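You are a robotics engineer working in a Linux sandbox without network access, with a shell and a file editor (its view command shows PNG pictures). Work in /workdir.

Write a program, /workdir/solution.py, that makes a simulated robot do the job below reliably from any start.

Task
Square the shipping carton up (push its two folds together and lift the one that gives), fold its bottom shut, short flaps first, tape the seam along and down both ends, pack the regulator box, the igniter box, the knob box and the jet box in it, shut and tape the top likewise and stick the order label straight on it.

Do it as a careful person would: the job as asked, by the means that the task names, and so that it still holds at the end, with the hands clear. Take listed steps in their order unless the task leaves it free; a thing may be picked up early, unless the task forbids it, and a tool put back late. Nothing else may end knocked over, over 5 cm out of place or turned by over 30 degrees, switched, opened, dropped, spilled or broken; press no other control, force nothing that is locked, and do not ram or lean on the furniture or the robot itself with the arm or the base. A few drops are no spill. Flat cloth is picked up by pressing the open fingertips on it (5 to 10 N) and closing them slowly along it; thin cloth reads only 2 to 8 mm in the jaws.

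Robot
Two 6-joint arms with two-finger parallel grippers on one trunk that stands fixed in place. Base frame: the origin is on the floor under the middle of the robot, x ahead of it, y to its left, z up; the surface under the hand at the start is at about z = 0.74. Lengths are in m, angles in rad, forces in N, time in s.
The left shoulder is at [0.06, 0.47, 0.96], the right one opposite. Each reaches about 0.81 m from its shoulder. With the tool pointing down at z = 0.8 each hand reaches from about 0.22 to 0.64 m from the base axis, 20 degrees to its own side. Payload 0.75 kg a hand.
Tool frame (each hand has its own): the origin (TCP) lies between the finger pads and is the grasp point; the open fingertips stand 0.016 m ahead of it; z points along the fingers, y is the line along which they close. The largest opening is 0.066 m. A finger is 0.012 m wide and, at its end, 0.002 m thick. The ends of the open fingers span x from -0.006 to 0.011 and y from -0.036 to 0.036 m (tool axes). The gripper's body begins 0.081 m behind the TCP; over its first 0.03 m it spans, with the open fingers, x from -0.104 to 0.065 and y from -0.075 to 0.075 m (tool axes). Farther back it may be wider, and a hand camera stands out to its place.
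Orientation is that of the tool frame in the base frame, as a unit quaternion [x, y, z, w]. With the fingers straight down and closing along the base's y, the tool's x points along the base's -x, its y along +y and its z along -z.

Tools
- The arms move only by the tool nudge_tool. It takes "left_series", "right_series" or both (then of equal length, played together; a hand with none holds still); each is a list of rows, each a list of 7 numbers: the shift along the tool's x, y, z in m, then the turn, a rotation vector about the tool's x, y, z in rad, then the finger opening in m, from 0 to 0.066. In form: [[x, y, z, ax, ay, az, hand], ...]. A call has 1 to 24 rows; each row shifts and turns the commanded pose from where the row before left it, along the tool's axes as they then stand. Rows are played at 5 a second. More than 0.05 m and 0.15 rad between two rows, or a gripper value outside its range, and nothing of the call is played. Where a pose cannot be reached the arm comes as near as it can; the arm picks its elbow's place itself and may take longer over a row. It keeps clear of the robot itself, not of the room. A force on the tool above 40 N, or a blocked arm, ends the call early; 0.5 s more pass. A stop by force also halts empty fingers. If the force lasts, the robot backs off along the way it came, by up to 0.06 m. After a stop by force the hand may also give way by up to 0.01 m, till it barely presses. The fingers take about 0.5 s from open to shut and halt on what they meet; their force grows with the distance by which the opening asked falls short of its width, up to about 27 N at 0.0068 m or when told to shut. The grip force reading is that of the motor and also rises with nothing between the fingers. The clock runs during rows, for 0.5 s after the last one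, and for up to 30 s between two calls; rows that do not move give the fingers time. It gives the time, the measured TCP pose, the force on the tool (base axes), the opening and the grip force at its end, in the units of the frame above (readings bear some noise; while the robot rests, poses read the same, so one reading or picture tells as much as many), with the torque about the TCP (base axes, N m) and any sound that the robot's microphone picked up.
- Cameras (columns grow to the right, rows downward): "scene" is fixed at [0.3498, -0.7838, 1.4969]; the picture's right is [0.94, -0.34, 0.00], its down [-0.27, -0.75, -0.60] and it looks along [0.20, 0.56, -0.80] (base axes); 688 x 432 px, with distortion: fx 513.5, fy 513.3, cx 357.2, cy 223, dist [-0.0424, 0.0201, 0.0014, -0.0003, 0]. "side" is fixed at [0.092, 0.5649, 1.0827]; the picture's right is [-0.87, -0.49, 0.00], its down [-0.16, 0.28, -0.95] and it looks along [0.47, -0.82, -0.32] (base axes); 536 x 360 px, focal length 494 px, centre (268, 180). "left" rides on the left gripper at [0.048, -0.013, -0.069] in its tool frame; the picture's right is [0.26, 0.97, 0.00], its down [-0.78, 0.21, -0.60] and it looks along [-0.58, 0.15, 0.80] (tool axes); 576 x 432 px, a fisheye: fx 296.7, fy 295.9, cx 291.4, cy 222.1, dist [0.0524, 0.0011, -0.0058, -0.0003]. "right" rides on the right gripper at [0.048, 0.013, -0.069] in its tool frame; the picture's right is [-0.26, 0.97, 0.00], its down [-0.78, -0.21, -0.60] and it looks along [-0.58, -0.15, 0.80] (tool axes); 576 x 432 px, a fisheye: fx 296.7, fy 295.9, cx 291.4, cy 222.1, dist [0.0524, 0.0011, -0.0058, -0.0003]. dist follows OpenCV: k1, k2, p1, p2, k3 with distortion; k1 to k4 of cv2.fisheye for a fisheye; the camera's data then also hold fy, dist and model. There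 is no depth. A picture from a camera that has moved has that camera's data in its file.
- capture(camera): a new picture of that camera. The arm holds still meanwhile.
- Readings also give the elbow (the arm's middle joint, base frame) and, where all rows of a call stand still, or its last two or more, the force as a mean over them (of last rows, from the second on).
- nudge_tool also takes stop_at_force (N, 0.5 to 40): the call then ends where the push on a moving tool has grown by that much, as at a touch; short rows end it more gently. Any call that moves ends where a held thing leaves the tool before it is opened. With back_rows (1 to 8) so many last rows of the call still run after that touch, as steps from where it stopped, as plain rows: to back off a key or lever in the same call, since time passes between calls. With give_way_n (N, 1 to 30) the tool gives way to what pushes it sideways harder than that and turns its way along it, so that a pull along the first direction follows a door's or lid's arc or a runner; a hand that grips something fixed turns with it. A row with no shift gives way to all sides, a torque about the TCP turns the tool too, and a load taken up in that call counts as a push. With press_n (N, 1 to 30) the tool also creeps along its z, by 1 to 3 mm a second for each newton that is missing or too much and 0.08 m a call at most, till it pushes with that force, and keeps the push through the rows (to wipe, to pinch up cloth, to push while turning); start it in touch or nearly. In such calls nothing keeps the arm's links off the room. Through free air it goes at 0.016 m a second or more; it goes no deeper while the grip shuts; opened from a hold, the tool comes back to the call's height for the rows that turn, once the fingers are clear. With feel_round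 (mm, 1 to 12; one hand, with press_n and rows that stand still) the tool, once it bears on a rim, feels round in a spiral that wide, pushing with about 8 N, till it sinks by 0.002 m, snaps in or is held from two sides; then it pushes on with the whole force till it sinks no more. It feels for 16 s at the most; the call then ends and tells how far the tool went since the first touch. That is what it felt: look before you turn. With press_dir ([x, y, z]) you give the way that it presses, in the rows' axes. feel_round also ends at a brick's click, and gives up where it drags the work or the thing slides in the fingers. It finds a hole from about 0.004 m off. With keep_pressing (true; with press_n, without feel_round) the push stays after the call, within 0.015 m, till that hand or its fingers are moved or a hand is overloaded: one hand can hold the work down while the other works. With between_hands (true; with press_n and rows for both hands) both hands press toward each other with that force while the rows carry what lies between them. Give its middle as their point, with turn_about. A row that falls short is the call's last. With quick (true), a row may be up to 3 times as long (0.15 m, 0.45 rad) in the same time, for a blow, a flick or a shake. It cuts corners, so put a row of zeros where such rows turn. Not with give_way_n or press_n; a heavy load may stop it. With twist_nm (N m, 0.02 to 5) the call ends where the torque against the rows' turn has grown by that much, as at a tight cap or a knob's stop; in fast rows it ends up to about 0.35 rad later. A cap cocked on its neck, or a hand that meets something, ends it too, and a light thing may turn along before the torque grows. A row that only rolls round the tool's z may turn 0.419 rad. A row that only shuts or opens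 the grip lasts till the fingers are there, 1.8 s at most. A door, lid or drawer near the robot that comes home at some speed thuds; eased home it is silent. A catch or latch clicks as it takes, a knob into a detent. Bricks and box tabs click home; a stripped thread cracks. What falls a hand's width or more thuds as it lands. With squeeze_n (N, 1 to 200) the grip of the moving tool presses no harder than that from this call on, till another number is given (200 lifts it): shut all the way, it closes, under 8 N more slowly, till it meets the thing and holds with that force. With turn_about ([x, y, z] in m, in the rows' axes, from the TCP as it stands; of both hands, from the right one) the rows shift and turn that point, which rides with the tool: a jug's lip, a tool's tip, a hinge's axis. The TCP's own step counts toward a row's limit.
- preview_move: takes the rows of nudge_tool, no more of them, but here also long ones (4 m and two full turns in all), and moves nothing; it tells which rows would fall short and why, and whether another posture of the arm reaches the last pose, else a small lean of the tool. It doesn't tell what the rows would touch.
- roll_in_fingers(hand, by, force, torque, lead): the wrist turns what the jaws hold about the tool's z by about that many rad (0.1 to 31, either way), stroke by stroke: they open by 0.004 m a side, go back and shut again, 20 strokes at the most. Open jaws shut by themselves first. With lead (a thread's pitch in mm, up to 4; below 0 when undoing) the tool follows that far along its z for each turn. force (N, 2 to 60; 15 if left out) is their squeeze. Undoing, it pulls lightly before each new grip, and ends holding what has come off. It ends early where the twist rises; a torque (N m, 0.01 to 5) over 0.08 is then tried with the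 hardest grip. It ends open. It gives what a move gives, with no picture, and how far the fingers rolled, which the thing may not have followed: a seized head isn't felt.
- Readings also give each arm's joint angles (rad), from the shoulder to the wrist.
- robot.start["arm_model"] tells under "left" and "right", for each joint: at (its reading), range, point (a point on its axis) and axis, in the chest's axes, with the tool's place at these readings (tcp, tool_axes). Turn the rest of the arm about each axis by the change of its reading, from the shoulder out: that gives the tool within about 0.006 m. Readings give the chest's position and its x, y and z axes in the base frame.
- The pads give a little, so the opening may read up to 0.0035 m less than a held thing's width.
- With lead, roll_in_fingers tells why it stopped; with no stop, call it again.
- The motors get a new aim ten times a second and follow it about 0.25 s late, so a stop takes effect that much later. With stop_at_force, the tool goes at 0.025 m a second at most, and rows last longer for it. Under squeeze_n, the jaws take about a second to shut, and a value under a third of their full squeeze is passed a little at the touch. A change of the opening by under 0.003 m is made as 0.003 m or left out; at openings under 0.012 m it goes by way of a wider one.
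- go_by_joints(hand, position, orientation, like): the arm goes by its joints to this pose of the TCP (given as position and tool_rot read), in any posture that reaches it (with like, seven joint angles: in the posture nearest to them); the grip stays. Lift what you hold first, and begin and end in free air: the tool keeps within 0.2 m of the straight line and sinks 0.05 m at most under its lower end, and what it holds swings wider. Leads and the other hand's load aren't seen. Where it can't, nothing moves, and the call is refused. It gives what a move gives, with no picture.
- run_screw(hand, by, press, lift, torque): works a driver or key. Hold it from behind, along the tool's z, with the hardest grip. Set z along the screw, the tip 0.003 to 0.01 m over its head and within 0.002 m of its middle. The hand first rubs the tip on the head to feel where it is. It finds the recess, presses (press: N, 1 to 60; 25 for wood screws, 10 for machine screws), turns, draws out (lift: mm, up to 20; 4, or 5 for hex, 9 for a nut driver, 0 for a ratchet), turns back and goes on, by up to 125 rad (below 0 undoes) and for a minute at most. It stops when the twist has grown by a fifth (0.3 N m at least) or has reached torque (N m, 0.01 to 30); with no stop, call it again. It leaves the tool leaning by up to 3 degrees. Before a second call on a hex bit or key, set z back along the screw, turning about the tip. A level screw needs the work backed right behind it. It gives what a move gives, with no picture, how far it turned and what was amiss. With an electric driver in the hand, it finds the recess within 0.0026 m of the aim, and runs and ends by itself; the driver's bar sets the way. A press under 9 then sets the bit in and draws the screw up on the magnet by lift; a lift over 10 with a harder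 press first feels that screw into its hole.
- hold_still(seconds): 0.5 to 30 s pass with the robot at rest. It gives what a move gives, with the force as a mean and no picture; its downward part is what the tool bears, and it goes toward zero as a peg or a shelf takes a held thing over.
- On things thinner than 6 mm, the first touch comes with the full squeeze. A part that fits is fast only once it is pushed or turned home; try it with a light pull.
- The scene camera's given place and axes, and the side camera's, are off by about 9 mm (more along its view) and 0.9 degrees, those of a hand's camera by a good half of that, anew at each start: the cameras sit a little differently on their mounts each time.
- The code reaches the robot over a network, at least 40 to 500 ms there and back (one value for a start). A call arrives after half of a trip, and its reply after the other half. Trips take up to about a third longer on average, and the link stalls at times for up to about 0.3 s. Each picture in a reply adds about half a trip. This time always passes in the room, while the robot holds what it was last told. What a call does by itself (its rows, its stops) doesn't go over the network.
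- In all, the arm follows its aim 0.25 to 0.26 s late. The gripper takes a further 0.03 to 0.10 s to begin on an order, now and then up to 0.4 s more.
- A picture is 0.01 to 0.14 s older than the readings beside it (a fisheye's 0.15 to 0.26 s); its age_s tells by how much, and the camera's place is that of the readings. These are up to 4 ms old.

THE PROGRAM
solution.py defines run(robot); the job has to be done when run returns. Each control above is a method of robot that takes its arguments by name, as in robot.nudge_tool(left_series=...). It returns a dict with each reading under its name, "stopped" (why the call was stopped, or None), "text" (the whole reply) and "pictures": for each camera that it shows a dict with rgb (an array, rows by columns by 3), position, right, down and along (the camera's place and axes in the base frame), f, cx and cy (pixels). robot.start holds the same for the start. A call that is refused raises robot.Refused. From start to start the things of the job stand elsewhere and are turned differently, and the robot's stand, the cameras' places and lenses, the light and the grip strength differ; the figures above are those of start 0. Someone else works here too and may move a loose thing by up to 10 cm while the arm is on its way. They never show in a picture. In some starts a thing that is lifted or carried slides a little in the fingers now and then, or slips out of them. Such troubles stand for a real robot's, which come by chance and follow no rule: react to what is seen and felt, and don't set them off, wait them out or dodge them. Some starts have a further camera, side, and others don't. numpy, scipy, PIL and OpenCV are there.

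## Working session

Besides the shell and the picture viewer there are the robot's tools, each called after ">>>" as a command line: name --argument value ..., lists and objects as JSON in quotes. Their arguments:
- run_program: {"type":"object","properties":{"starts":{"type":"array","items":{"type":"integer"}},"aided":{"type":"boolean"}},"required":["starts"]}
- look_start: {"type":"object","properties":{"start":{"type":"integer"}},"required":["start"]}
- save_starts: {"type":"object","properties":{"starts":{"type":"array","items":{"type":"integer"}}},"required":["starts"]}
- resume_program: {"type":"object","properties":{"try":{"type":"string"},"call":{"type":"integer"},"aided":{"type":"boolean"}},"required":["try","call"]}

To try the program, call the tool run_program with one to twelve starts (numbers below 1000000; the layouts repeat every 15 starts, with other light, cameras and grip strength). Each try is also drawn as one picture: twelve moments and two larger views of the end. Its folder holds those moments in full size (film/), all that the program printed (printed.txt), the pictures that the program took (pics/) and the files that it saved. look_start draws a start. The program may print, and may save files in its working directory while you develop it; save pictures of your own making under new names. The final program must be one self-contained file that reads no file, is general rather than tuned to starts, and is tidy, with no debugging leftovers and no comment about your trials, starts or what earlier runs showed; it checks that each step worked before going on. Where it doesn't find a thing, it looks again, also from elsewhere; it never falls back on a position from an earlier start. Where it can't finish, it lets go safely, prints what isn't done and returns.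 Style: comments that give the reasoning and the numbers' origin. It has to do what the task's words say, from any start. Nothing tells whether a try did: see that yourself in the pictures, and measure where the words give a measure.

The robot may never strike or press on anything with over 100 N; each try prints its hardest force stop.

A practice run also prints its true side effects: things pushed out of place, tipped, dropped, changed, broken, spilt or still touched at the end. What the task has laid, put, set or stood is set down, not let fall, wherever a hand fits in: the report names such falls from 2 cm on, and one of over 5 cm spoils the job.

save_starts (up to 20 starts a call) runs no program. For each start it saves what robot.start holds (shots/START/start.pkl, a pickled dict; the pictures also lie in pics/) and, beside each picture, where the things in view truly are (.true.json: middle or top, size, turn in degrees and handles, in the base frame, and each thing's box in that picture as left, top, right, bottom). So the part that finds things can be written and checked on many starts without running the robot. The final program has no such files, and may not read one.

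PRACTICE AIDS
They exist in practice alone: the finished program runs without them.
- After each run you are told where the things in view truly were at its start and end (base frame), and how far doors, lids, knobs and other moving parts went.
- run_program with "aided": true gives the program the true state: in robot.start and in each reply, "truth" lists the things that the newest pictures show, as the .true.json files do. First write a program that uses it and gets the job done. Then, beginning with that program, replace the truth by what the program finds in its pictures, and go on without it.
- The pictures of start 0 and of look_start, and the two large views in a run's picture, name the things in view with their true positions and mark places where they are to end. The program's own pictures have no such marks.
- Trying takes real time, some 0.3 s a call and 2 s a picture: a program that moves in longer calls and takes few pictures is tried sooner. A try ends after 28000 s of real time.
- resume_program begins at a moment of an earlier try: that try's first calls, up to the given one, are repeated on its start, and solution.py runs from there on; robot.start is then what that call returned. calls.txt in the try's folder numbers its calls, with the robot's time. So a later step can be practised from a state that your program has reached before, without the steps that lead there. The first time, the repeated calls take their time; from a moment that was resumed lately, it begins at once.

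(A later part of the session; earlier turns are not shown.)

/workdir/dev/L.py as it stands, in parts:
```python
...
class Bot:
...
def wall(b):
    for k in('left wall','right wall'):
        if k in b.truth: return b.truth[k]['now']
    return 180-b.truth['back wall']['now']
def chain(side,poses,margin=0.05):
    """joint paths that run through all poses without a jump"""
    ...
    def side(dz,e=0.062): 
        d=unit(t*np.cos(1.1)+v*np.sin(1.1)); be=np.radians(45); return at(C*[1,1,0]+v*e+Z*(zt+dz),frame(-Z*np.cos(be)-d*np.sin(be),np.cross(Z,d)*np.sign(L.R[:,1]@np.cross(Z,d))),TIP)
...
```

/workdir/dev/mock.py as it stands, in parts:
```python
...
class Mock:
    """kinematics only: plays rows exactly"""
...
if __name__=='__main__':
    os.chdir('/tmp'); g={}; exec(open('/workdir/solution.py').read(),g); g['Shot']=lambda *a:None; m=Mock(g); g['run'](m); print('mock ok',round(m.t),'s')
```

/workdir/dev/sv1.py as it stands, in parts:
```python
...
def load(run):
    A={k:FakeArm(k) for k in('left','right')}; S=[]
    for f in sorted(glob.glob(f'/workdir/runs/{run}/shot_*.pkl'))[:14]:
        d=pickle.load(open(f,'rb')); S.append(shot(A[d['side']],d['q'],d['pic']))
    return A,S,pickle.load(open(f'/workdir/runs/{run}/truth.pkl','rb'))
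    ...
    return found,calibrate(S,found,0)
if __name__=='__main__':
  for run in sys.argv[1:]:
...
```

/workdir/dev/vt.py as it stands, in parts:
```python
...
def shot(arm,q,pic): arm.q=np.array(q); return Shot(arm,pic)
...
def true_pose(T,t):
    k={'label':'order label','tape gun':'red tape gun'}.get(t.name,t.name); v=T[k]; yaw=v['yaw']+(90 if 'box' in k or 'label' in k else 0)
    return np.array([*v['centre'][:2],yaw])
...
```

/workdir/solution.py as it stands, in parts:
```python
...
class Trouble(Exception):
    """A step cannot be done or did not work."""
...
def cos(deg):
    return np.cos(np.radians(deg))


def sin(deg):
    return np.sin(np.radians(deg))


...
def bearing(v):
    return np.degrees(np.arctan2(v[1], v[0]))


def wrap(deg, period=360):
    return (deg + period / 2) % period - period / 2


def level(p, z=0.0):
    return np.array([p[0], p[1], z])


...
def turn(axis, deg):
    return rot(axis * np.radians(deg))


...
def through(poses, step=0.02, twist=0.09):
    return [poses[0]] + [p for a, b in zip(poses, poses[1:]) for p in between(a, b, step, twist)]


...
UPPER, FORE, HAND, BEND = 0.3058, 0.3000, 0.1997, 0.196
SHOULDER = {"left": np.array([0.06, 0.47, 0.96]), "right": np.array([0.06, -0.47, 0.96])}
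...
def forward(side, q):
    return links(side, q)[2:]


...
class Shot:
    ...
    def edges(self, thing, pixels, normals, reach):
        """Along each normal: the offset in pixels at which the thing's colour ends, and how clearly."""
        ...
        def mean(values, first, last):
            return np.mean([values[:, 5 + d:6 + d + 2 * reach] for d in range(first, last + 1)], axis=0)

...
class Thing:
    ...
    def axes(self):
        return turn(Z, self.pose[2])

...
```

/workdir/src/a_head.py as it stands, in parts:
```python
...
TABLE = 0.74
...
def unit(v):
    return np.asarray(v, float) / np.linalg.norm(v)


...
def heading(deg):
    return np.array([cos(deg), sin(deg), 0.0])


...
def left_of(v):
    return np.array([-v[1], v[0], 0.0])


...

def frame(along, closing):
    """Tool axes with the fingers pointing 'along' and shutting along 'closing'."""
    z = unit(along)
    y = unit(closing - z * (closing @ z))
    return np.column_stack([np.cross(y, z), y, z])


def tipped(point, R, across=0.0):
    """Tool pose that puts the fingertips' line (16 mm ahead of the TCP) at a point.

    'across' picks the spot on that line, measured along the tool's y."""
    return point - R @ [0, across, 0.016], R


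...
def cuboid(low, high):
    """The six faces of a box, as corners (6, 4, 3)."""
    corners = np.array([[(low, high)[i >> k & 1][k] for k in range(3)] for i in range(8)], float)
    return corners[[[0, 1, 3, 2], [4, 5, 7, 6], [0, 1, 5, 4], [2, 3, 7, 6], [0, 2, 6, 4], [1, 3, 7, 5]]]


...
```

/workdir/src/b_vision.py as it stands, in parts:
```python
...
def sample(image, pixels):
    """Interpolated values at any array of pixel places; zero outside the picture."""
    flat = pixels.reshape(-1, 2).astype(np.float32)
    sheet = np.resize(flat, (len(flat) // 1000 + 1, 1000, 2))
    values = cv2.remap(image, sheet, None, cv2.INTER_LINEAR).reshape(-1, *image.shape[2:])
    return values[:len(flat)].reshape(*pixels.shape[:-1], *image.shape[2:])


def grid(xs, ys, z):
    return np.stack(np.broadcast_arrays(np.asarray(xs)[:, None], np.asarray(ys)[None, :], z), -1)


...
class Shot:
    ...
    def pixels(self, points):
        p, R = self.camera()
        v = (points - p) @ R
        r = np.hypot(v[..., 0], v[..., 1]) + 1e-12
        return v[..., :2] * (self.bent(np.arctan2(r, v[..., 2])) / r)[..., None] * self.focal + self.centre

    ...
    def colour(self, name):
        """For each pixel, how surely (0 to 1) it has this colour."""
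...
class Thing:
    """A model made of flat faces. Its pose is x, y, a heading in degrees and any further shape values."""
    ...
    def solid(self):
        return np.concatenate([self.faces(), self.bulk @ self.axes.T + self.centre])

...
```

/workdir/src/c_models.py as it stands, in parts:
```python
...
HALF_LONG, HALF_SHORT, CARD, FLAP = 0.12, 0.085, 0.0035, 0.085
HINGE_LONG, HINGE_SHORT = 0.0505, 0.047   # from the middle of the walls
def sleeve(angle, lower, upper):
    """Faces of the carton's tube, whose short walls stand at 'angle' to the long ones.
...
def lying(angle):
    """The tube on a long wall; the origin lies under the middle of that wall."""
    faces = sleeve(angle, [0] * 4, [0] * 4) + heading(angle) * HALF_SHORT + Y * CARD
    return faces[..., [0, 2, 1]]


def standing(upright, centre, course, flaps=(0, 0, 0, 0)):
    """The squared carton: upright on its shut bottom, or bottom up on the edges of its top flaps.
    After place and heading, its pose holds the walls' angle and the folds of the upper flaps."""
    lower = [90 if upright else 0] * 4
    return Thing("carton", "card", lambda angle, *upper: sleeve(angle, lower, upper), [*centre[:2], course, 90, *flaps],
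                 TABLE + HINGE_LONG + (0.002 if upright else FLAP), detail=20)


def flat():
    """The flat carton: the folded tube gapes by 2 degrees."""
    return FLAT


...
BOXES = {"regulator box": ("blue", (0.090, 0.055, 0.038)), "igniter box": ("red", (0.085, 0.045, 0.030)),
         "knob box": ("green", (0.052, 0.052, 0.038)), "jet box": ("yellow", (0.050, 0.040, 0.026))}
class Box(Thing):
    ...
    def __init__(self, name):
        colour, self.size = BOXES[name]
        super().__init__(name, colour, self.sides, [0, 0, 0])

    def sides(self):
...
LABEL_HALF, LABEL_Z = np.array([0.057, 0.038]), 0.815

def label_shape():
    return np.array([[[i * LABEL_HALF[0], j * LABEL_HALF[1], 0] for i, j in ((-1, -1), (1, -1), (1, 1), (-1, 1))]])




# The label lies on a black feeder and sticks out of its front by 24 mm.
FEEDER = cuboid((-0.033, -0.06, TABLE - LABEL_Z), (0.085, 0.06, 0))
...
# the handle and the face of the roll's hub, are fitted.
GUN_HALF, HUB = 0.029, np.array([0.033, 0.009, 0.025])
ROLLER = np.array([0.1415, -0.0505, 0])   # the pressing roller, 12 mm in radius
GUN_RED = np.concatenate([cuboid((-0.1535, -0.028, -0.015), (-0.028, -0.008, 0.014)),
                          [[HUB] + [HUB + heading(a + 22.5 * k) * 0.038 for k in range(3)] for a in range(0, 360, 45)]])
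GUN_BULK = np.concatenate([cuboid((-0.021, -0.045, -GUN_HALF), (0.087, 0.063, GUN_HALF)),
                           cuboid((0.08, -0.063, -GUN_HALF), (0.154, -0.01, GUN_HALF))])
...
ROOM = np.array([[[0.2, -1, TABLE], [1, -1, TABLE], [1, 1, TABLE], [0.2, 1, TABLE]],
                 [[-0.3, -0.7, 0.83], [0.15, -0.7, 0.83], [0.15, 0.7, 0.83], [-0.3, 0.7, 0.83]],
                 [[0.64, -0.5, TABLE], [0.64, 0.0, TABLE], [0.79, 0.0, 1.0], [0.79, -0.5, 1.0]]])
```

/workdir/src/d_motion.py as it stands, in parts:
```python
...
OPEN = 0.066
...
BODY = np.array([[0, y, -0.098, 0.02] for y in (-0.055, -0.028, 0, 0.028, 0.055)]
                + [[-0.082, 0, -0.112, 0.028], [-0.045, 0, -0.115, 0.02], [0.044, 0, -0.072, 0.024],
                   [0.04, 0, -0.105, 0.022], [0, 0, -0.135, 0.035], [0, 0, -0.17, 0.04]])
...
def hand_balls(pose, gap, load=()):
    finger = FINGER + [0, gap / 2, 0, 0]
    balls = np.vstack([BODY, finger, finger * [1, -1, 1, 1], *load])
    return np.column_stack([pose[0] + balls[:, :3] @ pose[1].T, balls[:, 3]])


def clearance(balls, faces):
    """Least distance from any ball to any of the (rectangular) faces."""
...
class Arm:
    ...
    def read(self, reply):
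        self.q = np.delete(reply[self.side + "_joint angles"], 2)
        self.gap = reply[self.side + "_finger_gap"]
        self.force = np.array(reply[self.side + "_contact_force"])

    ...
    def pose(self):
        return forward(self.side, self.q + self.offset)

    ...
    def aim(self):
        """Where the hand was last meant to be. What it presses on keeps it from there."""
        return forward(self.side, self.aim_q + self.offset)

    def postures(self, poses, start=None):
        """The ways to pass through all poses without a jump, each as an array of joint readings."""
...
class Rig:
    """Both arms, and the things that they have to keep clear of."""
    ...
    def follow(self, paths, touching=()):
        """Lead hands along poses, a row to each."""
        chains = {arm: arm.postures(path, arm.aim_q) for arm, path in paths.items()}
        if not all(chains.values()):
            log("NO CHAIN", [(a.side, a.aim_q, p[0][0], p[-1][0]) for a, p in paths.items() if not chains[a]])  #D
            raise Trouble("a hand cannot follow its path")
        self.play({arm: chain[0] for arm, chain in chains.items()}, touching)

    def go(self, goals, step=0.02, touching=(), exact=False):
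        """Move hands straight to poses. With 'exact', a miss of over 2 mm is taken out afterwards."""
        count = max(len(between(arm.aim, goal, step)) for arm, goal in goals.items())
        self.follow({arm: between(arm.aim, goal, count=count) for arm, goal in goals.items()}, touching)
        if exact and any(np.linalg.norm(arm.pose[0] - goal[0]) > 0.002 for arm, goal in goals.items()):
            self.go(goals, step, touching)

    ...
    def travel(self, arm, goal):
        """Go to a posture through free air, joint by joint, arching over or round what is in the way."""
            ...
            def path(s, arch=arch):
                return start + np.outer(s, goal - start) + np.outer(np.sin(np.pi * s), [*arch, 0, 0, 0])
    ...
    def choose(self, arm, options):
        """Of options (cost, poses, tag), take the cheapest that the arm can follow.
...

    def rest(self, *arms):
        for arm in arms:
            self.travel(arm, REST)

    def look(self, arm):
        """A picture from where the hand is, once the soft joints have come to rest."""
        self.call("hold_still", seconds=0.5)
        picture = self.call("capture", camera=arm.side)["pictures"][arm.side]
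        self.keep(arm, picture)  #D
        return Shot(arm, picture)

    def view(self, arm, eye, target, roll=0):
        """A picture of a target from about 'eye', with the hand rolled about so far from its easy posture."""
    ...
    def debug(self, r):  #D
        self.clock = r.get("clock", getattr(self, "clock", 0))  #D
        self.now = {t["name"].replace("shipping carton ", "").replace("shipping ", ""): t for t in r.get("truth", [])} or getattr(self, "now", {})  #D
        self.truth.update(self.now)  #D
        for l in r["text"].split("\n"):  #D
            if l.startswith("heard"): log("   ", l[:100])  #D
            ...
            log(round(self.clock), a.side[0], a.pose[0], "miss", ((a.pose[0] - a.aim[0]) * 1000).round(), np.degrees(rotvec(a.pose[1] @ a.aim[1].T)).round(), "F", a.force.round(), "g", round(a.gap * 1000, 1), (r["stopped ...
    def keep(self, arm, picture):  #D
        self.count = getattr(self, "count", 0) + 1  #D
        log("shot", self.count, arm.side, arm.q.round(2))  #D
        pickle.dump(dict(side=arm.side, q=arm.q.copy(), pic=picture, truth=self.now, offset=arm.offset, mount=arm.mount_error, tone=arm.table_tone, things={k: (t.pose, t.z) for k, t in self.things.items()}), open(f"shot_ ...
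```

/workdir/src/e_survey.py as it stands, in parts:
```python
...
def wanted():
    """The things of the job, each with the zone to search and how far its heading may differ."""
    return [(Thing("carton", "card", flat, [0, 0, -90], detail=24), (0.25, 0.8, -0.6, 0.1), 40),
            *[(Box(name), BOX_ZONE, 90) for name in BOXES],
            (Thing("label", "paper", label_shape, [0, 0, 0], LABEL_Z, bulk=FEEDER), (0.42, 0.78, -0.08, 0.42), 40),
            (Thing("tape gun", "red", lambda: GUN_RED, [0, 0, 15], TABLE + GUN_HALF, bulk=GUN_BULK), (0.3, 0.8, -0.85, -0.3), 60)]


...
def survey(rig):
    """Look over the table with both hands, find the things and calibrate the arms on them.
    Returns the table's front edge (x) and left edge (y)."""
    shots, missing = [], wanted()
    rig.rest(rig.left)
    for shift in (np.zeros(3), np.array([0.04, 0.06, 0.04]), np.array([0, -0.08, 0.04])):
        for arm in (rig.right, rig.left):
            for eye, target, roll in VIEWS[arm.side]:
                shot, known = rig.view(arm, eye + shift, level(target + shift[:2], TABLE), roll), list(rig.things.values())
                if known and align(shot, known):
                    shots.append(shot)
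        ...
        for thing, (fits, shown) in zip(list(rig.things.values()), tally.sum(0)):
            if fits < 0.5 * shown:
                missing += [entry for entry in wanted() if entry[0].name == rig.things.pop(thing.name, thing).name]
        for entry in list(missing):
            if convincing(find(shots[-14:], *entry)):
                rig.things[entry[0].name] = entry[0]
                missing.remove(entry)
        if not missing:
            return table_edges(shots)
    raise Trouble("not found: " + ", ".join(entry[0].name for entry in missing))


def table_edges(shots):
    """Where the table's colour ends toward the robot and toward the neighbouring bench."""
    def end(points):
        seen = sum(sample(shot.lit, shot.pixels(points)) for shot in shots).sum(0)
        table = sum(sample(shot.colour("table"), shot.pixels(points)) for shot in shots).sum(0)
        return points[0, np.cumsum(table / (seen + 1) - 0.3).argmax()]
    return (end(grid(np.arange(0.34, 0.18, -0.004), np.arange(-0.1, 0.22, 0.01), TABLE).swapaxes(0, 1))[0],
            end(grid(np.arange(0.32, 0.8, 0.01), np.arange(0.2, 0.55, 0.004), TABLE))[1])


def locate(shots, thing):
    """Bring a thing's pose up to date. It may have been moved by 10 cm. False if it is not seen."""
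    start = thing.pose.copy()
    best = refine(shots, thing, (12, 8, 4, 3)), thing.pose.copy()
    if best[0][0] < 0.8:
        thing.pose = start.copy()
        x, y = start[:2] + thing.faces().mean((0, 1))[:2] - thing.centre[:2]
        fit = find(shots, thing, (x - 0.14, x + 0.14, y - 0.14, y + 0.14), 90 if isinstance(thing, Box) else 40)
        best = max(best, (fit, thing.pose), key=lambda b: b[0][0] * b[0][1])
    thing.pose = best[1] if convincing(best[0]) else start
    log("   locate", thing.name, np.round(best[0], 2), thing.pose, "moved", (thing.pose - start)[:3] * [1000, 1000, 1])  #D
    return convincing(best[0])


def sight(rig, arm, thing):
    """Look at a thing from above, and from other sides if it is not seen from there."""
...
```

```bash
cd /workdir; python3 - <<'EOF'
import re
p='src/a_head.py'; s=open(p).read()
s=s.replace('''def frame(along, closing):
    """Tool axes with the fingers pointing 'along' and shutting along 'closing'."""
    z = unit(along)
    y = unit(closing - z * (closing @ z))
    return np.column_stack([np.cross(y, z), y, z])


def tipped(point, R, across=0.0):
    """Tool pose that puts the fingertips' line (16 mm ahead of the TCP) at a point.

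    'across' picks the spot on that line, measured along the tool's y."""
    return point - R @ [0, across, 0.016], R
''','''def frame(along, closing, bulge=np.zeros(3)):
    """Tool axes with the fingers pointing 'along' and shutting along 'closing'.
    With 'bulge', the hand's bulky side (the depth camera, on its -x) is turned that way."""
    z = unit(along)
    y = unit(closing - z * (closing @ z))
    if np.cross(y, z) @ bulge > 0:
        y = -y
    return np.column_stack([np.cross(y, z), y, z])


def tipped(point, R, gap=0.0, side=np.zeros(3)):
    """Tool pose that puts the fingertips (16 mm ahead of the TCP) at a point.
    With open jaws and a 'side', it is the tip of the finger on that side."""
    return point - R @ [0, np.sign(R[:, 1] @ side) * gap / 2, 0.016], R


def offset(pose, shift=0.0, back=0.0):
    """A pose shifted, and drawn back along the fingers."""
    return pose[0] + shift - pose[1][:, 2] * back, pose[1]
''')
open(p,'w').write(s)

p='src/c_models.py'; s=open(p).read()
a=s.index('def standing('); b=s.index('BOXES = ')
s=s[:a]+'''def flat_carton(pose=(0, 0, -90)):
    """The carton as it comes: the folded tube gapes by 2 degrees. Its heading points to the right."""
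    faces = lying(2)
    return Thing("carton", "card", lambda: faces, pose, detail=24)


class Carton(Thing):
    """The squared carton: upright on its shut bottom, or bottom up on the edges of its top flaps.
    After place and heading, its pose holds the walls' angle and the folds of the four upper flaps.

    t runs along the seam toward the robot's left, v across it, away from the robot."""

    def __init__(self, upright, place, course, angle=90, flaps=(0, 0, 0, 0)):
        self.upright = upright
        super().__init__("carton", "card", self.sides, [*place[:2], course, angle, *flaps],
                         TABLE + HINGE_LONG + (0.002 if upright else FLAP), detail=20)

    def sides(self, angle, *upper):
        return sleeve(angle, [90 * self.upright] * 4, upper)

    @property
    def t(self):
        return heading(self.pose[2])

    @property
    def v(self):
        return -left_of(self.t)

    def at(self, along=0.0, across=0.0, up=0.0):
        """A point measured from the middle of the shut upper face."""
        return (self.centre + self.t * along - heading(self.pose[2] + self.pose[3]) * across
                + Z * (HINGE_LONG + 0.0025 + up))


'''+s[b:]
a=s.index('def label_shape'); b=s.index('# The label lies')
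s=s[:a]+'''def label_shape():
    return np.array([[[i * LABEL_HALF[0], j * LABEL_HALF[1], 0] for i, j in ((-1, -1), (1, -1), (1, 1), (-1, 1))]])


'''+s[b:]
s=s.replace('np.array([0.033, 0.009, 0.025])','np.array([0.035, 0.011, 0.025])').replace('cuboid((-0.1535, -0.028, -0.015), (-0.028, -0.008, 0.014))','cuboid((-0.152, -0.026, -0.015), (-0.028, -0.006, 0.014))')
s=s.replace('cuboid((-0.021, -0.045, -GUN_HALF), (0.087, 0.063, GUN_HALF))','cuboid((-0.019, -0.043, -GUN_HALF), (0.089, 0.065, GUN_HALF))')
open(p,'w').write(s)

p='src/e_survey.py'; s=open(p).read()
s=s.replace('Thing("carton", "card", flat, [0, 0, -90], detail=24)','flat_carton()')
a=s.index('def table_edges'); b=s.index('def locate')
s=s[:a]+'''def table_edges(shots):
    """Where the table's colour ends toward the robot and toward the neighbouring bench."""
    def end(points):
        seen = sum(sample(shot.lit, shot.pixels(points)) for shot in shots)
        table = sum(sample(shot.colour("table"), shot.pixels(points)) for shot in shots)
        return points[0, np.cumsum(np.percentile(table / (seen + 0.1), 80, axis=0) - 0.4).argmax()]
    return (end(grid(np.arange(0.34, 0.18, -0.004), np.arange(-0.5, 0.22, 0.01), TABLE).swapaxes(0, 1))[0],
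            end(grid(np.arange(0.32, 0.7, 0.01), np.arange(0.2, 0.55, 0.004), TABLE))[1])


'''+s[b:]
open(p,'w').write(s)
EOF
cat dev/sv2.py; cat dev/map1.py | cut -c1-200 | head -30; ls shots | head -30
```

```text
exec(open('/workdir/dev/vt.py').read())
for run in sys.argv[1:]:
    r=Replay(run); t0=time.time()
    try: e=survey(r)
    except IndexError: print('MORE VIEWS',list(r.things)); e=(0,0)
    print(run,round(time.time()-t0),'edges',np.round(e,3),*[f'{k[:3]}{err(r.T,t)}'.replace('  ',' ') for k,t in r.things.items() if k in('carton','tape gun','label','jet box')])
__name__='x'; exec(open('/workdir/dev/sv1.py').read())
ims=[]
for run in sys.argv[1:]:
    A,S,T=load(run); cal,poses=pickle.load(open(f'/workdir/runs/{run}/cal.pk','rb'))
    for k in A: A[k].offset,A[k].mount_error=cal[k]
    P=grid(np.arange(0.9,0.15,-0.0033),np.arange(0.6,-0.9,-0.0033),TABLE); acc=0; w=0
    for s in S:
        px=s.pixels(P); c=s.camera()[0]; k=sample(s.lit,px)*((c[2]-TABLE)/np.linalg.norm(P-c,axis=-1))**8; acc=acc+sample(s.rgb,px)*k[...,None]; w=w+k[...,None]
    im=(acc/(w+1e-9))[...,::-1].astype(np.uint8).copy()
    for x in np.arange(0.2,0.9,0.1):
        for y in np.arange(-0.8,0.6,0.1): cv2.circle(im,(int((0.6-y)/0.0033),int((0.9-x)/0.0033)),2 if abs(y)<0.01 or abs(x-0.5)<0.01 else 1,(255,0,0),-1)
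    cv2.putText(im,run[9:],(3,14),0,0.5,(0,255,255)); ims.append(im)
sheet(ims,3)
0
1
10
11
12
13
14
2
3
4
5
6
7
8
9
```

```bash
cd /workdir; cat > src/f_erect.py <<'EOF'
# ------------------------------------------------------ erecting the carton
# The joints give by about 1 mm for each newton, so a hand presses by aiming beyond what it touches.

PIVOT = np.array([0.405, -0.12, 0])   # where the carton is stood up and turned: clear of the feeder
COURSE = 140                          # the seam's heading at which both arms reach all round


def stop_pose(place, lean, tilt, gap):
    """The left hand as a stop behind the left fold. Its lower fingertip stands on the table,
    the upper one keeps the fold from riding up. 'lean' brings the wrist toward the robot."""
    u = heading(place[2])
    R = frame((left_of(u) * sin(lean) - Z * cos(lean)) * cos(tilt) + u * sin(tilt), -u)
    return tipped(level(place, TABLE - 0.003) - u * (HALF_LONG + 0.004) - left_of(u) * 0.02, R, gap + 0.002, -u)


def lifter_pose(place, angle, squeeze):
    """The right fingertips against the right fold, which swings up about the end of the lower wall."""
    u = heading(place[2])
    fold = level(place, TABLE - 0.004) + u * HALF_LONG + (u * cos(angle) + Z * sin(angle)) * 2 * HALF_SHORT
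    return tipped(fold - u * squeeze - left_of(u) * 0.02, frame(-Z * cos(5) - u * sin(5), -u))


def raising_ways(place, angle):
    """Ways to take the lying tube by its upper near flap and swing it onto its far end, as options for choose()."""
    u = heading(place[2])
    v, w, origin = left_of(u), u * cos(angle) + Z * sin(angle), level(place, TABLE + 0.002)
    middle, grip = origin + w * 0.084, origin + w * 0.168 - v * 0.118
    corners = np.array([origin + v * 0.136, origin - v * 0.136, origin + v * 0.136 + w * 0.168]) - middle
    for pitch, yaw in product((22, 32, 42), (25, 35, 15, 45)):
        R, poses = frame(v * cos(yaw) - u * sin(yaw), Z, u), []
        for tip in range(0, 91, 10):
            M = turn(-u, tip)
            centre = level(middle + (PIVOT - middle) * tip / 90, TABLE - (corners @ M[2]).min() + 0.03 * sin(2 * tip))
            poses.append((centre + M @ (grip - middle) + Z * 0.002 * cos(2 * tip), turn(-u, max(pitch, tip)) @ R))
        poses = [offset(poses[0], Z * 0.08, 0.05), offset(poses[0], back=0.05)] + poses
        # With its wrist much nearer to the shoulder, the arm would meet itself.
        if np.linalg.norm(offset(poses[1], back=HAND)[0] - SHOULDER["right"]) > 0.125:
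            yield pitch / 50 + abs(yaw - 25) / 100, poses, poses


def squaring_plan(rig):
    """The nearest place where both hands can get at the folds, and the left hand's lean there."""
    carton = rig.things["carton"]
    others = np.concatenate([ROOM[1:], rig.things["label"].solid(), rig.things["tape gun"].solid()])
    steps = np.arange(-0.16, 0.161, 0.01)
    for shift in sorted(product(steps, steps), key=np.linalg.norm):
        place = carton.pose + [*shift, 0]
        rim = flat_carton(place).rim()[..., ::4, :].reshape(-1, 3)
        lift = [lifter_pose(place, 2, -0.015)] + [lifter_pose(place, a, 0) for a in (30, 60, 90, 118)]
        for lean in (0, 12, 24):
            stop = [stop_pose(place, lean, 30, OPEN), stop_pose(place, lean, 52, 0)]
            if (place[0] > rig.front + 0.07 and rig.left.postures([offset(stop[0], Z * 0.1)] + stop)
                    and clearance(np.vstack([hand_balls(stop[0], OPEN), hand_balls(stop[1], 0), hand_balls(lift[0], 0),
                                             np.pad(rim, ((0, 0), (0, 1)))]), others) > 0.012
                    and rig.right.postures(lift) and any(rig.right.postures(way) for _, way, _ in raising_ways(place, 45))):
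                return place, lean
    raise Trouble("there is no room to square the carton")


def drag(rig, point, shift):
    """Slide the carton along the table under the right hand's open fingertips, pressed on it at a point."""
    arm, options = rig.right, []
    for lean, course in product((0, 15, 30), range(0, 360, 45)):
        R = frame(heading(course) * sin(lean) - Z * cos(lean), heading(course + 90))
        start, end = tipped(point - Z * 0.012, R), tipped(point + shift - Z * 0.012, R)
        poses = [offset(start, Z * 0.06), start, end, offset(end, Z * 0.06)]
        options.append((lean / 30, poses, poses))
    poses = rig.approach(arm, options, OPEN)
    for pose in poses[1:]:
        rig.go({arm: pose}, 0.008, touching=[arm])


def square_up(rig):
    """Push the folds together and lift the right one, which gives, well past the square: card springs back."""
    left, right = rig.arms
    carton = rig.things["carton"]
    for _ in range(4):
        sight(rig, right, carton)
        place, lean = squaring_plan(rig)
        log("squaring at", place, lean, "from", carton.pose)  #D
        if np.linalg.norm(place - carton.pose) < 0.015:
            break
        drag(rig, carton.faces().mean((0, 1)), level(place - carton.pose))
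    else:
        raise Trouble("the carton cannot be slid within reach")
    place, u = carton.pose, carton.axes[:, 0]
    starts = {left: offset(stop_pose(place, lean, 30, OPEN), -u * 0.016), right: lifter_pose(place, 2, -0.015)}
    for arm, gap in ((left, OPEN), (right, 0)):
        rig.approach(arm, [(0, [offset(starts[arm], Z * 0.1), starts[arm]], None)], gap)
    rig.go({arm: offset(pose, Z * 0.014) for arm, pose in starts.items()}, exact=True)
    rig.go(starts, 0.004, touching=rig.arms)
    rig.go({left: stop_pose(place, lean, 30, OPEN), right: lifter_pose(place, 2, 0)}, 0.004, touching=rig.arms)
    rig.go({right: lifter_pose(place, 2, 0.026)}, 0.004, touching=[right])
    # The arc starts from where the fold has really come to. The fingers lift it by friction,
    # with 22 N at first; once it has begun to give, a light push does.
    slack = u * ((right.pose[0] - lifter_pose(place, 2, 0)[0]) @ u)
    log("slack", slack @ u)  #D

    def swing(angles, squeeze):
        rig.follow({right: [offset(lifter_pose(place, a, squeeze(a)), slack) for a in angles]}, [right])
        rig.state(angles[-1])  #D

    swing(range(3, 25), lambda a: np.interp(a, (8, 24), (0.028, 0.012)))
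    for gap, tilt in zip(np.linspace(0.055, 0, 6), np.linspace(33, 52, 6)):   # The stop makes way for the rising wall.
        left.grip = gap
        rig.go({left: stop_pose(place, lean, tilt, gap)}, 0.003, touching=[left])
    swing(range(26, 119, 2), lambda a: 0.008)
    swing(range(116, 40, -3), lambda a: -0.004)
    rig.shift({right: u * 0.04 + Z * 0.08, left: Z * 0.1 - u * 0.08})
    rig.things["carton"] = Thing("carton", "card", lying, [*place, 48], detail=20)


def stand_up(rig):
    """Stand the tube on its far end. Its bottom flaps, which lay toward the robot, then point up."""
    arm, carton = rig.right, rig.things["carton"]
    examine(rig, carton, (48, 38, 58, 28, 68))
    poses = rig.approach(arm, raising_ways(carton.pose, carton.pose[3]), 0.05)
    rig.go({arm: poses[1]}, exact=True)
    rig.go({arm: poses[2]}, 0.01, exact=True)
    rig.jaws({arm: 0.015})
    arm.grip = 0
    rig.follow({arm: through(poses[2:], 0.012, 0.05)}, [arm])
    rig.state()  #D
    rig.jaws({arm: 0.03})
    rig.go({arm: offset(arm.aim, back=0.07)})
    rig.things["carton"] = Carton(False, PIVOT, carton.pose[2] + 180, 80)
    examine(rig, rig.things["carton"], (80, 70, 90, 60))


def station(rig):
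    """Where the carton is worked on: as far to the left as the feeder allows, for the sake of the
    left arm's reach, and with the seam's near end over the table, since the tape gun presses there."""
    x = max(0.39, rig.front + 0.105)
    for y in np.arange(-0.035 + (x - 0.39) / 2, -0.1, -0.004):
        rim = Carton(False, (x, y), COURSE).rim().reshape(-1, 3)
        if clearance(np.pad(rim, ((0, 0), (0, 1))), rig.things["label"].solid()) > 0.012:
            break
    return np.array([x, y, 0])


def carry(rig):
    """Take the carton by its near long flap, turn it and set it down at the station."""
    arm, carton, goal, options = rig.right, rig.things["carton"], station(rig), []
    for lean, side in product((0, 15, 30, 45), (1, -1)):
        grip = carton.at(0, -0.087, 0.059), frame(carton.t * sin(lean) - Z * cos(lean), carton.v * side)
        poses = [offset(grip, Z * 0.02, 0.06), grip]
        for centre, course, up in ((carton.pose, carton.pose[2], 0.015), (PIVOT, COURSE, 0.015),
                                   (goal, COURSE, 0.015), (goal, COURSE, -0.002)):
            M = turn(Z, course - carton.pose[2])
            poses.append((level(centre, up) + M @ (grip[0] - level(carton.pose)), M @ grip[1]))
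        options.append((lean / 100, poses, poses))
    poses = rig.approach(arm, options, 0.05)
    rig.go({arm: poses[1]}, 0.01, exact=True)
    rig.jaws({arm: 0})
    rig.follow({arm: through(poses[1:-1], 0.01, 0.06)})
    rig.go({arm: poses[-1]}, 0.005, touching=[arm])
    rig.jaws({arm: 0.04})
    rig.go({arm: offset(arm.aim, Z * 0.02, 0.06)})
    carton.pose[:3] = *goal[:2], COURSE
    examine(rig, carton, (carton.pose[3], 80, 70))


def turn_over(rig):
    """Clamp two opposite upright edges in the open jaws and roll the carton over about that diagonal."""
    carton = rig.things["carton"]
    corner, inward = carton.t * 0.124 + carton.v * 0.089, -unit(carton.t + carton.v)
    start, middle, end = level(carton.pose, 0.85), np.array([0.41, -0.06, 0.965]), level(PIVOT, 0.83)
    # Middle of the grip, roll, the hands' pitch and how far they stand off; they press 11 mm beyond the edges.
    keys = [(start + Z * 0.1, 0, 25, 0.06), (start, 0, 25, 0.03), (start, 0, 25, -0.011), (start + Z * 0.02, 0, 25, -0.011),
            (middle, 0, 0, -0.011), (middle, 90, 0, -0.011), (middle, 180, 0, -0.011), (end + Z * 0.04, 180, -25, -0.011),
            (end, 180, -25, -0.011), (end, 180, -25, 0.03), (end + Z * 0.09, 180, -25, 0.07)]
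    counts = 5, 8, 5, 10, 15, 15, 12, 8, 4, 4

    def pose(arm, way, centre, roll, pitch, off):
        M, n = turn(unit(corner), roll * way), inward * arm.sign
        R = M @ frame(n * cos(pitch) - Z * sin(pitch), left_of(n), -Z)
        # A square edge sinks half the opening deep between the fingers.
        return offset(tipped(centre + M @ (corner * arm.sign - n * off), R), back=-OPEN / 2 / cos(pitch))

    for way in (-1, 1):
        legs = {arm: [[pose(arm, way, *[x + (y - x) * s for x, y in zip(a, b)]) for s in np.linspace(0, 1, count + 1)]
                      for a, b, count in zip(keys, keys[1:], counts)] for arm in rig.arms}
        if all(arm.postures(sum(legs[arm], [])) for arm in rig.arms):
            break
    for arm in rig.arms:
        rig.approach(arm, [(0, sum(legs[arm], []), None)], OPEN)
    rig.go({arm: legs[arm][0][-1] for arm in rig.arms}, exact=True)
    for i in range(1, len(counts)):
        rig.follow({arm: legs[arm][i][1:] for arm in rig.arms}, rig.arms if i < 9 else ())
        rig.state(i)  #D
    rig.things["carton"] = Carton(True, end, bearing(turn(unit(corner), 180) @ carton.t))
    examine(rig, rig.things["carton"])


EOF
cat > src/g_flaps.py <<'EOF'
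# ------------------------------------------------------------ folding flaps
# A flap bent to an angle comes back to about 0.7 of it less 19 degrees. The empty carton slides
# at a touch, so opposite flaps are always folded together, the left hand taking those at +t and +v.

def short_flap_pose(carton, arm, angle, radius, roll, across=0.0):
    """The hand with its outer fingertip behind its short flap, 'radius' from the hinge."""
    out = carton.t * arm.sign
    point = carton.at(0.119 * arm.sign, across * arm.sign, -0.005) + (Z * cos(angle) - out * sin(angle)) * radius
    return tipped(point, frame(-out * sin(roll) - Z * cos(roll), out, carton.v), arm.grip, out)


def long_flap_axes(carton, arm, roll, lean=45):
    """The hands lean apart along the seam, and by 'roll' away from it."""
    out, side = carton.v * arm.sign, carton.t * arm.sign
    return frame(-out * sin(roll) - (Z * cos(lean) + side * sin(lean)) * cos(roll), out, -side)


def long_flap_pose(carton, arm, angle, radius=0.066, roll=10, lean=45):
    """The hand with its outer fingertip behind its long flap."""
    out = carton.v * arm.sign
    point = carton.at(0.025 * arm.sign, 0.087 * arm.sign, -0.002) + (Z * cos(angle) - out * sin(angle)) * radius
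    return tipped(point, long_flap_axes(carton, arm, roll, lean), arm.grip, out)


def sweep(rig, pose, first, last):
    """Lead both hands through pose(arm, angle) from one angle to another."""
    angles = np.linspace(first, last, int(abs(last - first) / 4) + 2)
    rig.follow({arm: [pose(arm, angle) for angle in angles] for arm in rig.arms}, rig.arms)
    rig.state(last)  #D


def hover(rig, pose, angles, gap):
    """Bring both hands down to the first of their poses, in postures that reach them all."""
    for arm in rig.arms:
        arm.grip = gap
        poses = [pose(arm, angle) for angle in angles]
        rig.approach(arm, [(0, [offset(poses[0], Z * 0.08)] + poses, None)], gap)
    rig.go({arm: pose(arm, angles[0]) for arm in rig.arms}, exact=True)


def fold_short_flaps(rig, last):
    """Fold both short flaps to an angle. Going down between the long flaps they square the tube;
    where it is askew, they are pushed nearer to its sharp corners, which helps."""
    carton = rig.things["carton"]

    def pose(arm, angle):
        return short_flap_pose(carton, arm, angle, np.interp(angle, (90, 120), (0.066, 0.04)),
                               np.interp(angle, (80, 125), (30, 15)), (carton.pose[3] - 90) * 0.001)

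    hover(rig, pose, range(-12, last, 11), 0.04)
    sweep(rig, pose, -10, 50)
    sweep(rig, pose, 50, last)
    sweep(rig, pose, last, 45)
    rig.shift({arm: Z * 0.05 for arm in rig.arms})
    carton.pose[3:] = 90, 0, 0.7 * last - 19, 0, 0.7 * last - 19


def crease_short_flaps(rig):
    """Pinch the short flaps back against the inside of their walls. They then stay down by themselves."""
    carton = rig.things["carton"]

    def pose(arm, depth):
        out = carton.t * arm.sign
        return tipped(carton.at(0.132 * arm.sign, -0.015, -0.005 - depth), frame(-out * sin(5) - Z * cos(5), out, carton.v), arm.grip, out)

    hover(rig, pose, (-0.045, 0.035), 0.064)
    for gap, depth in ((0.064, 0.035), (0.045, 0.035), (0.03, 0.035), (0.02, 0.035), (0.014, 0.035), (0.064, 0.035), (0.064, -0.11)):
        rig.left.grip = rig.right.grip = gap
        rig.go({arm: pose(arm, depth) for arm in rig.arms}, 0.002 if gap < 0.064 else 0.006, rig.arms)
        rig.state(gap)  #D
    carton.pose[[5, 7]] = 87


def splay_long_flaps(rig):
    """Bend the long flaps outward, to make room for the hand that packs."""
    carton = rig.things["carton"]

    def pose(arm, angle):
        return long_flap_pose(carton, arm, angle, 0.062, 0, 25)

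    hover(rig, pose, range(14, -60, -12), 0)
    sweep(rig, pose, 14, -58)
    sweep(rig, pose, -58, -5)
    rig.shift({arm: Z * 0.08 for arm in rig.arms})
    carton.pose[[4, 6]] = -22


def fold_long_flaps(rig):
    """Fold the long flaps over the short ones, and leave the left hand holding both down."""
    carton, (left, right) = rig.things["carton"], rig.arms

    def pose(arm, angle):
        return long_flap_pose(carton, arm, angle, np.interp(angle, (40, 90), (0.066, 0.053)))

    def straddle(arm, across, up, roll):
        return tipped(carton.at(0.07 * arm.sign, across * arm.sign, up), long_flap_axes(carton, arm, roll), OPEN, -carton.v * arm.sign)

    if carton.upright:
        # The goods leave no room to crease the short flaps. So each hand straddles its long flap, presses its
        # short flap down with the inner finger, and tips the long flap over it with the outer one.
        keys = (0.075, 0.075, 0), (0.036, 0.06, 0), (0.036, -0.014, 0), (0.024, -0.012, -22)
        hover(rig, lambda arm, i: straddle(arm, *keys[i]) if i < 4 else pose(arm, i), (0, 1, 2, 3, 40, 70, 98), OPEN)
        for key in keys[1:]:
            rig.go({arm: straddle(arm, *key) for arm in rig.arms}, 0.006, rig.arms)
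            rig.state(key)  #D
        rig.go({arm: pose(arm, 40) for arm in rig.arms}, 0.006, rig.arms)
        rig.state(40)  #D
        left.grip = right.grip = 0.04
    else:
        hover(rig, pose, range(-12, 99, 11), 0.04)
        sweep(rig, pose, -8, 40)
    sweep(rig, pose, 40, 98)
    left.grip = OPEN
    for roll in (10, 0):
        rig.go({left: long_flap_pose(carton, left, 98, 0.053, roll)}, 0.004, [left])
    rig.go({right: offset(right.aim, Z * 0.03, 0.08)})
    rig.go({left: tipped(carton.at(-0.045, 0, -0.016), long_flap_axes(carton, left, 0, 50))}, 0.008, [left])
    rig.state()  #D
    carton.pose[4:] = 90


EOF
cat > src/h_tape.py <<'EOF'
# ------------------------------------------------------------------- taping
# The right hand takes the gun's handle close to the head, at a slant that keeps the hand off the roll.

GUN_GRIP = np.array([-0.04, -0.016, -0.004]), frame([sin(35), 0, -cos(35)], -Y)
SWING_SPOT = np.array([0.43, -0.52, 0])   # where the hand turns the gun round, clear of the carton


def roller_pose(carton, along, up, lean):
    """The hand's pose with the gun's roller at a place on the seam, the gun hanging head down and leaning forward."""
    a, b = -Z * cos(lean) - carton.t * sin(lean), Z * sin(lean) - carton.t * cos(lean)
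    G = np.column_stack([a, b, np.cross(a, b)])
    return carton.at(along, 0, up) + G @ (GUN_GRIP[0] - ROLLER), G @ GUN_GRIP[1]


def gun_way(gun, carton):
    """From the gun at rest to the gun hanging ready. It is stood on its head (193 mm from the grip) before
    it is lifted: held level, it would twist in the fingers."""
    def raised(place, pitch, course, up):
        return level(place, TABLE + 0.193 * sin(pitch) + 0.025 * cos(pitch) + up), turn(Z, course) @ turn(Y, pitch) @ GUN_GRIP[1]

    start, first, last = gun.centre + gun.axes @ GUN_GRIP[0], gun.pose[2], carton.pose[2] + 90
    return ([raised(start + (SWING_SPOT - start) * pitch / 50, pitch, first, 0.008 * (pitch > 0)) for pitch in range(0, 51, 5)],
            [raised(SWING_SPOT, np.interp(course, (110, last), (50, 90)), course, np.interp(course, (first, first + 20), (0.008, 0.06)))
             for course in np.linspace(first, last, 16)])


def fetch_gun(rig):
    arm, gun, carton = rig.right, rig.things["tape gun"], rig.things["carton"]
    sight(rig, arm, gun)
    lift, swing = gun_way(gun, carton)
    rig.approach(arm, [(0, [offset(lift[0], Z * 0.12)] + lift + swing + [roller_pose(carton, -0.17, -0.03, -30)], None)], 0.05)
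    locate([rig.look(arm)], gun)
    lift, swing = gun_way(gun, carton)
    rig.go({arm: offset(lift[0], Z * 0.05)}, exact=True)
    rig.go({arm: lift[0]}, 0.01, exact=True)
    rig.jaws({arm: 0})
    rig.follow({arm: through(lift, 0.012, 0.06)}, [arm])
    rig.follow({arm: through(swing, 0.02, 0.1)})


def stow_gun(rig):
    arm = rig.right
    lift, swing = gun_way(rig.things["tape gun"], rig.things["carton"])
    rig.shift({arm: Z * 0.14})
    rig.go({arm: (level(swing[-1][0], arm.aim[0][2]), swing[-1][1])}, 0.03)
    rig.follow({arm: through([arm.aim] + swing[::-1], 0.02, 0.1)})
    rig.follow({arm: through(lift[::-1], 0.012, 0.06)}, [arm])
    rig.jaws({arm: 0.05})
    rig.go({arm: offset(arm.aim, Z * 0.08, 0.05)})


def run_tape(rig):
    """One stroke: up the far end wall, along the seam and down the near end wall, where the blade cuts.
    The left hand holds the flaps until the tape does, and then keeps the carton from sliding."""
    carton, (left, right) = rig.things["carton"], rig.arms

    def roll(*keys):
        rig.follow({right: through([right.aim] + [roller_pose(carton, *key) for key in keys], 0.006, 0.05)}, [right])
        rig.state(keys[-1])  #D

    def steady(across, up):
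        away = carton.t * cos(63) + carton.v * sin(63)
        return tipped(carton.at(0, across, up), frame(-Z - away, left_of(away), Z))

    rig.go({right: roller_pose(carton, -0.19, -0.03, -30)})
    rig.go({right: roller_pose(carton, -0.16, -0.055, -30)}, exact=True)
    rig.shift({left: -Z * 0.012}, touching=[left])
    # The roller (12 mm in radius) is aimed 32 mm into the end walls and about 20 mm into the top.
    roll((-0.15, -0.055, -20), (-0.104, -0.055, -20))
    roll((-0.104, -0.008, -20))
    roll((-0.114, 0.006, -20), (-0.118, 0.018, -16), (-0.119, 0.018, -8), (-0.119, -0.006, -8), (-0.07, -0.007, 0))
    rig.shift({left: Z * 0.065})
    left.grip = 0
    rig.go({left: steady(0.062, 0.02)}, exact=True)
    rig.go({left: steady(0.062, -0.026)}, 0.006, [left])
    roll((0.02, -0.009, 15), (0.11, -0.014, 48))
    rig.go({left: steady(0.012, -0.028)}, 0.01, [left])
    roll((0.134, -0.012, 50), (0.141, -0.01, 52), (0.106, -0.008, 52))
    roll((0.106, -0.05, 52))
    roll((0.14, -0.057, 45), (0.15, -0.057, 20), (0.16, -0.057, 8))
    roll((0.24, -0.057, 8))
    rig.shift({left: Z * 0.1 + carton.v * 0.05})


def tape_seam(rig):
    locate([rig.view(rig.right, rig.things["carton"].at(-0.24, -0.1, 0.24), rig.things["carton"].centre)], rig.things["carton"])
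    fetch_gun(rig)
    rig.save("gun")  #D
    run_tape(rig)
    rig.rest(rig.left)
    stow_gun(rig)
    examine(rig, rig.things["carton"])


EOF
cat > src/i_boxes.py <<'EOF'
# ---------------------------------------------------------------- the boxes

# Two stacks on the seam's line, the lower box first: place along the seam, and the box below.
PACKING = {"regulator box": (-0.058, None), "igniter box": (-0.058, "regulator box"),
           "knob box": (0.022, None), "jet box": (0.022, "knob box")}


def box_grip(box, quarter, tilt, slide=0.0):
    """A grip on a box's upper 20 mm, as a tool pose in the box's own axes. The hand leans by 'tilt' toward its bulky side."""
    a = heading(90 * quarter)
    point = Z * max(box.size[2] - 0.02, 0.01) + a * slide
    return tipped(point, frame(-Z * cos(tilt) - a * sin(tilt), left_of(a), a))


def box_grips(box):
    """All grips that the jaws are wide enough for, the plainest first."""
    grips = [(abs(tilt) / 60 + abs(slide) * 20, box_grip(box, quarter, tilt, slide))
             for quarter, tilt, slide in product(range(4), (0, 15, -15, 30, -30, 45, -45), (0, 0.022, -0.022))
             if box.size[1 - quarter % 2] < 0.06 and abs(slide) < box.size[quarter % 2] / 2 - 0.015]
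    return [grip for _, grip in sorted(grips, key=lambda g: g[0])]


def holding(grip, pose, z=TABLE):
    """The hand's pose while it holds a box at a pose."""
    return level(pose, z) + turn(Z, pose[2]) @ grip[0], turn(Z, pose[2]) @ grip[1]


def way_to(grip, pose):
    """The hand's way down to a box on the table. It runs along the fingers, and so also under the label."""
    end = holding(grip, pose)
    return [offset(end, Z * 0.015, 0.085), offset(end, Z * 0.015), end]


def usable(arm, way, faces, least=0.008):
    """Whether the open hand can follow a way, with its wrist bent forward, and keeps clear of some faces."""
    return (any(chain[:, 4].min() > 0.25 for chain in arm.postures(way))
            and min(clearance(hand_balls(pose, OPEN), faces) for pose in way) > least)


def surroundings(rig, *skip):
    """Faces of all but the table top and the things to skip."""
    return rig.faces(*skip)[1:]


def packing_ways(rig, box, carton):
    """Grips for packing a box, each with the hand's way down into the carton, the roomiest first.
    The jaws shut across the seam, for the hand is narrow enough only that way."""
    along, below = PACKING[box.name]
    z = TABLE + 2 * CARD + (BOXES[below][1][2] if below else 0)
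    found = []
    for half_turn, lean in product((0, 180), range(5, 31, 5)):
        grip = box_grip(box, 0, lean * cos(half_turn))
        end = holding(grip, [*carton.at(along)[:2], carton.pose[2] + half_turn], z)
        way = [offset(end, level(-0.2 * along * carton.t, 0.955 - z)), offset(end, Z * 0.03), end]
        if any(chain[:, 4].min() > 0.25 for chain in rig.left.postures(way)):
            room = min(clearance(hand_balls(pose, OPEN)[:len(BODY)], carton.faces()) for pose in through(way))
            found.append((room, grip, way))
    found.sort(key=lambda entry: -entry[0])
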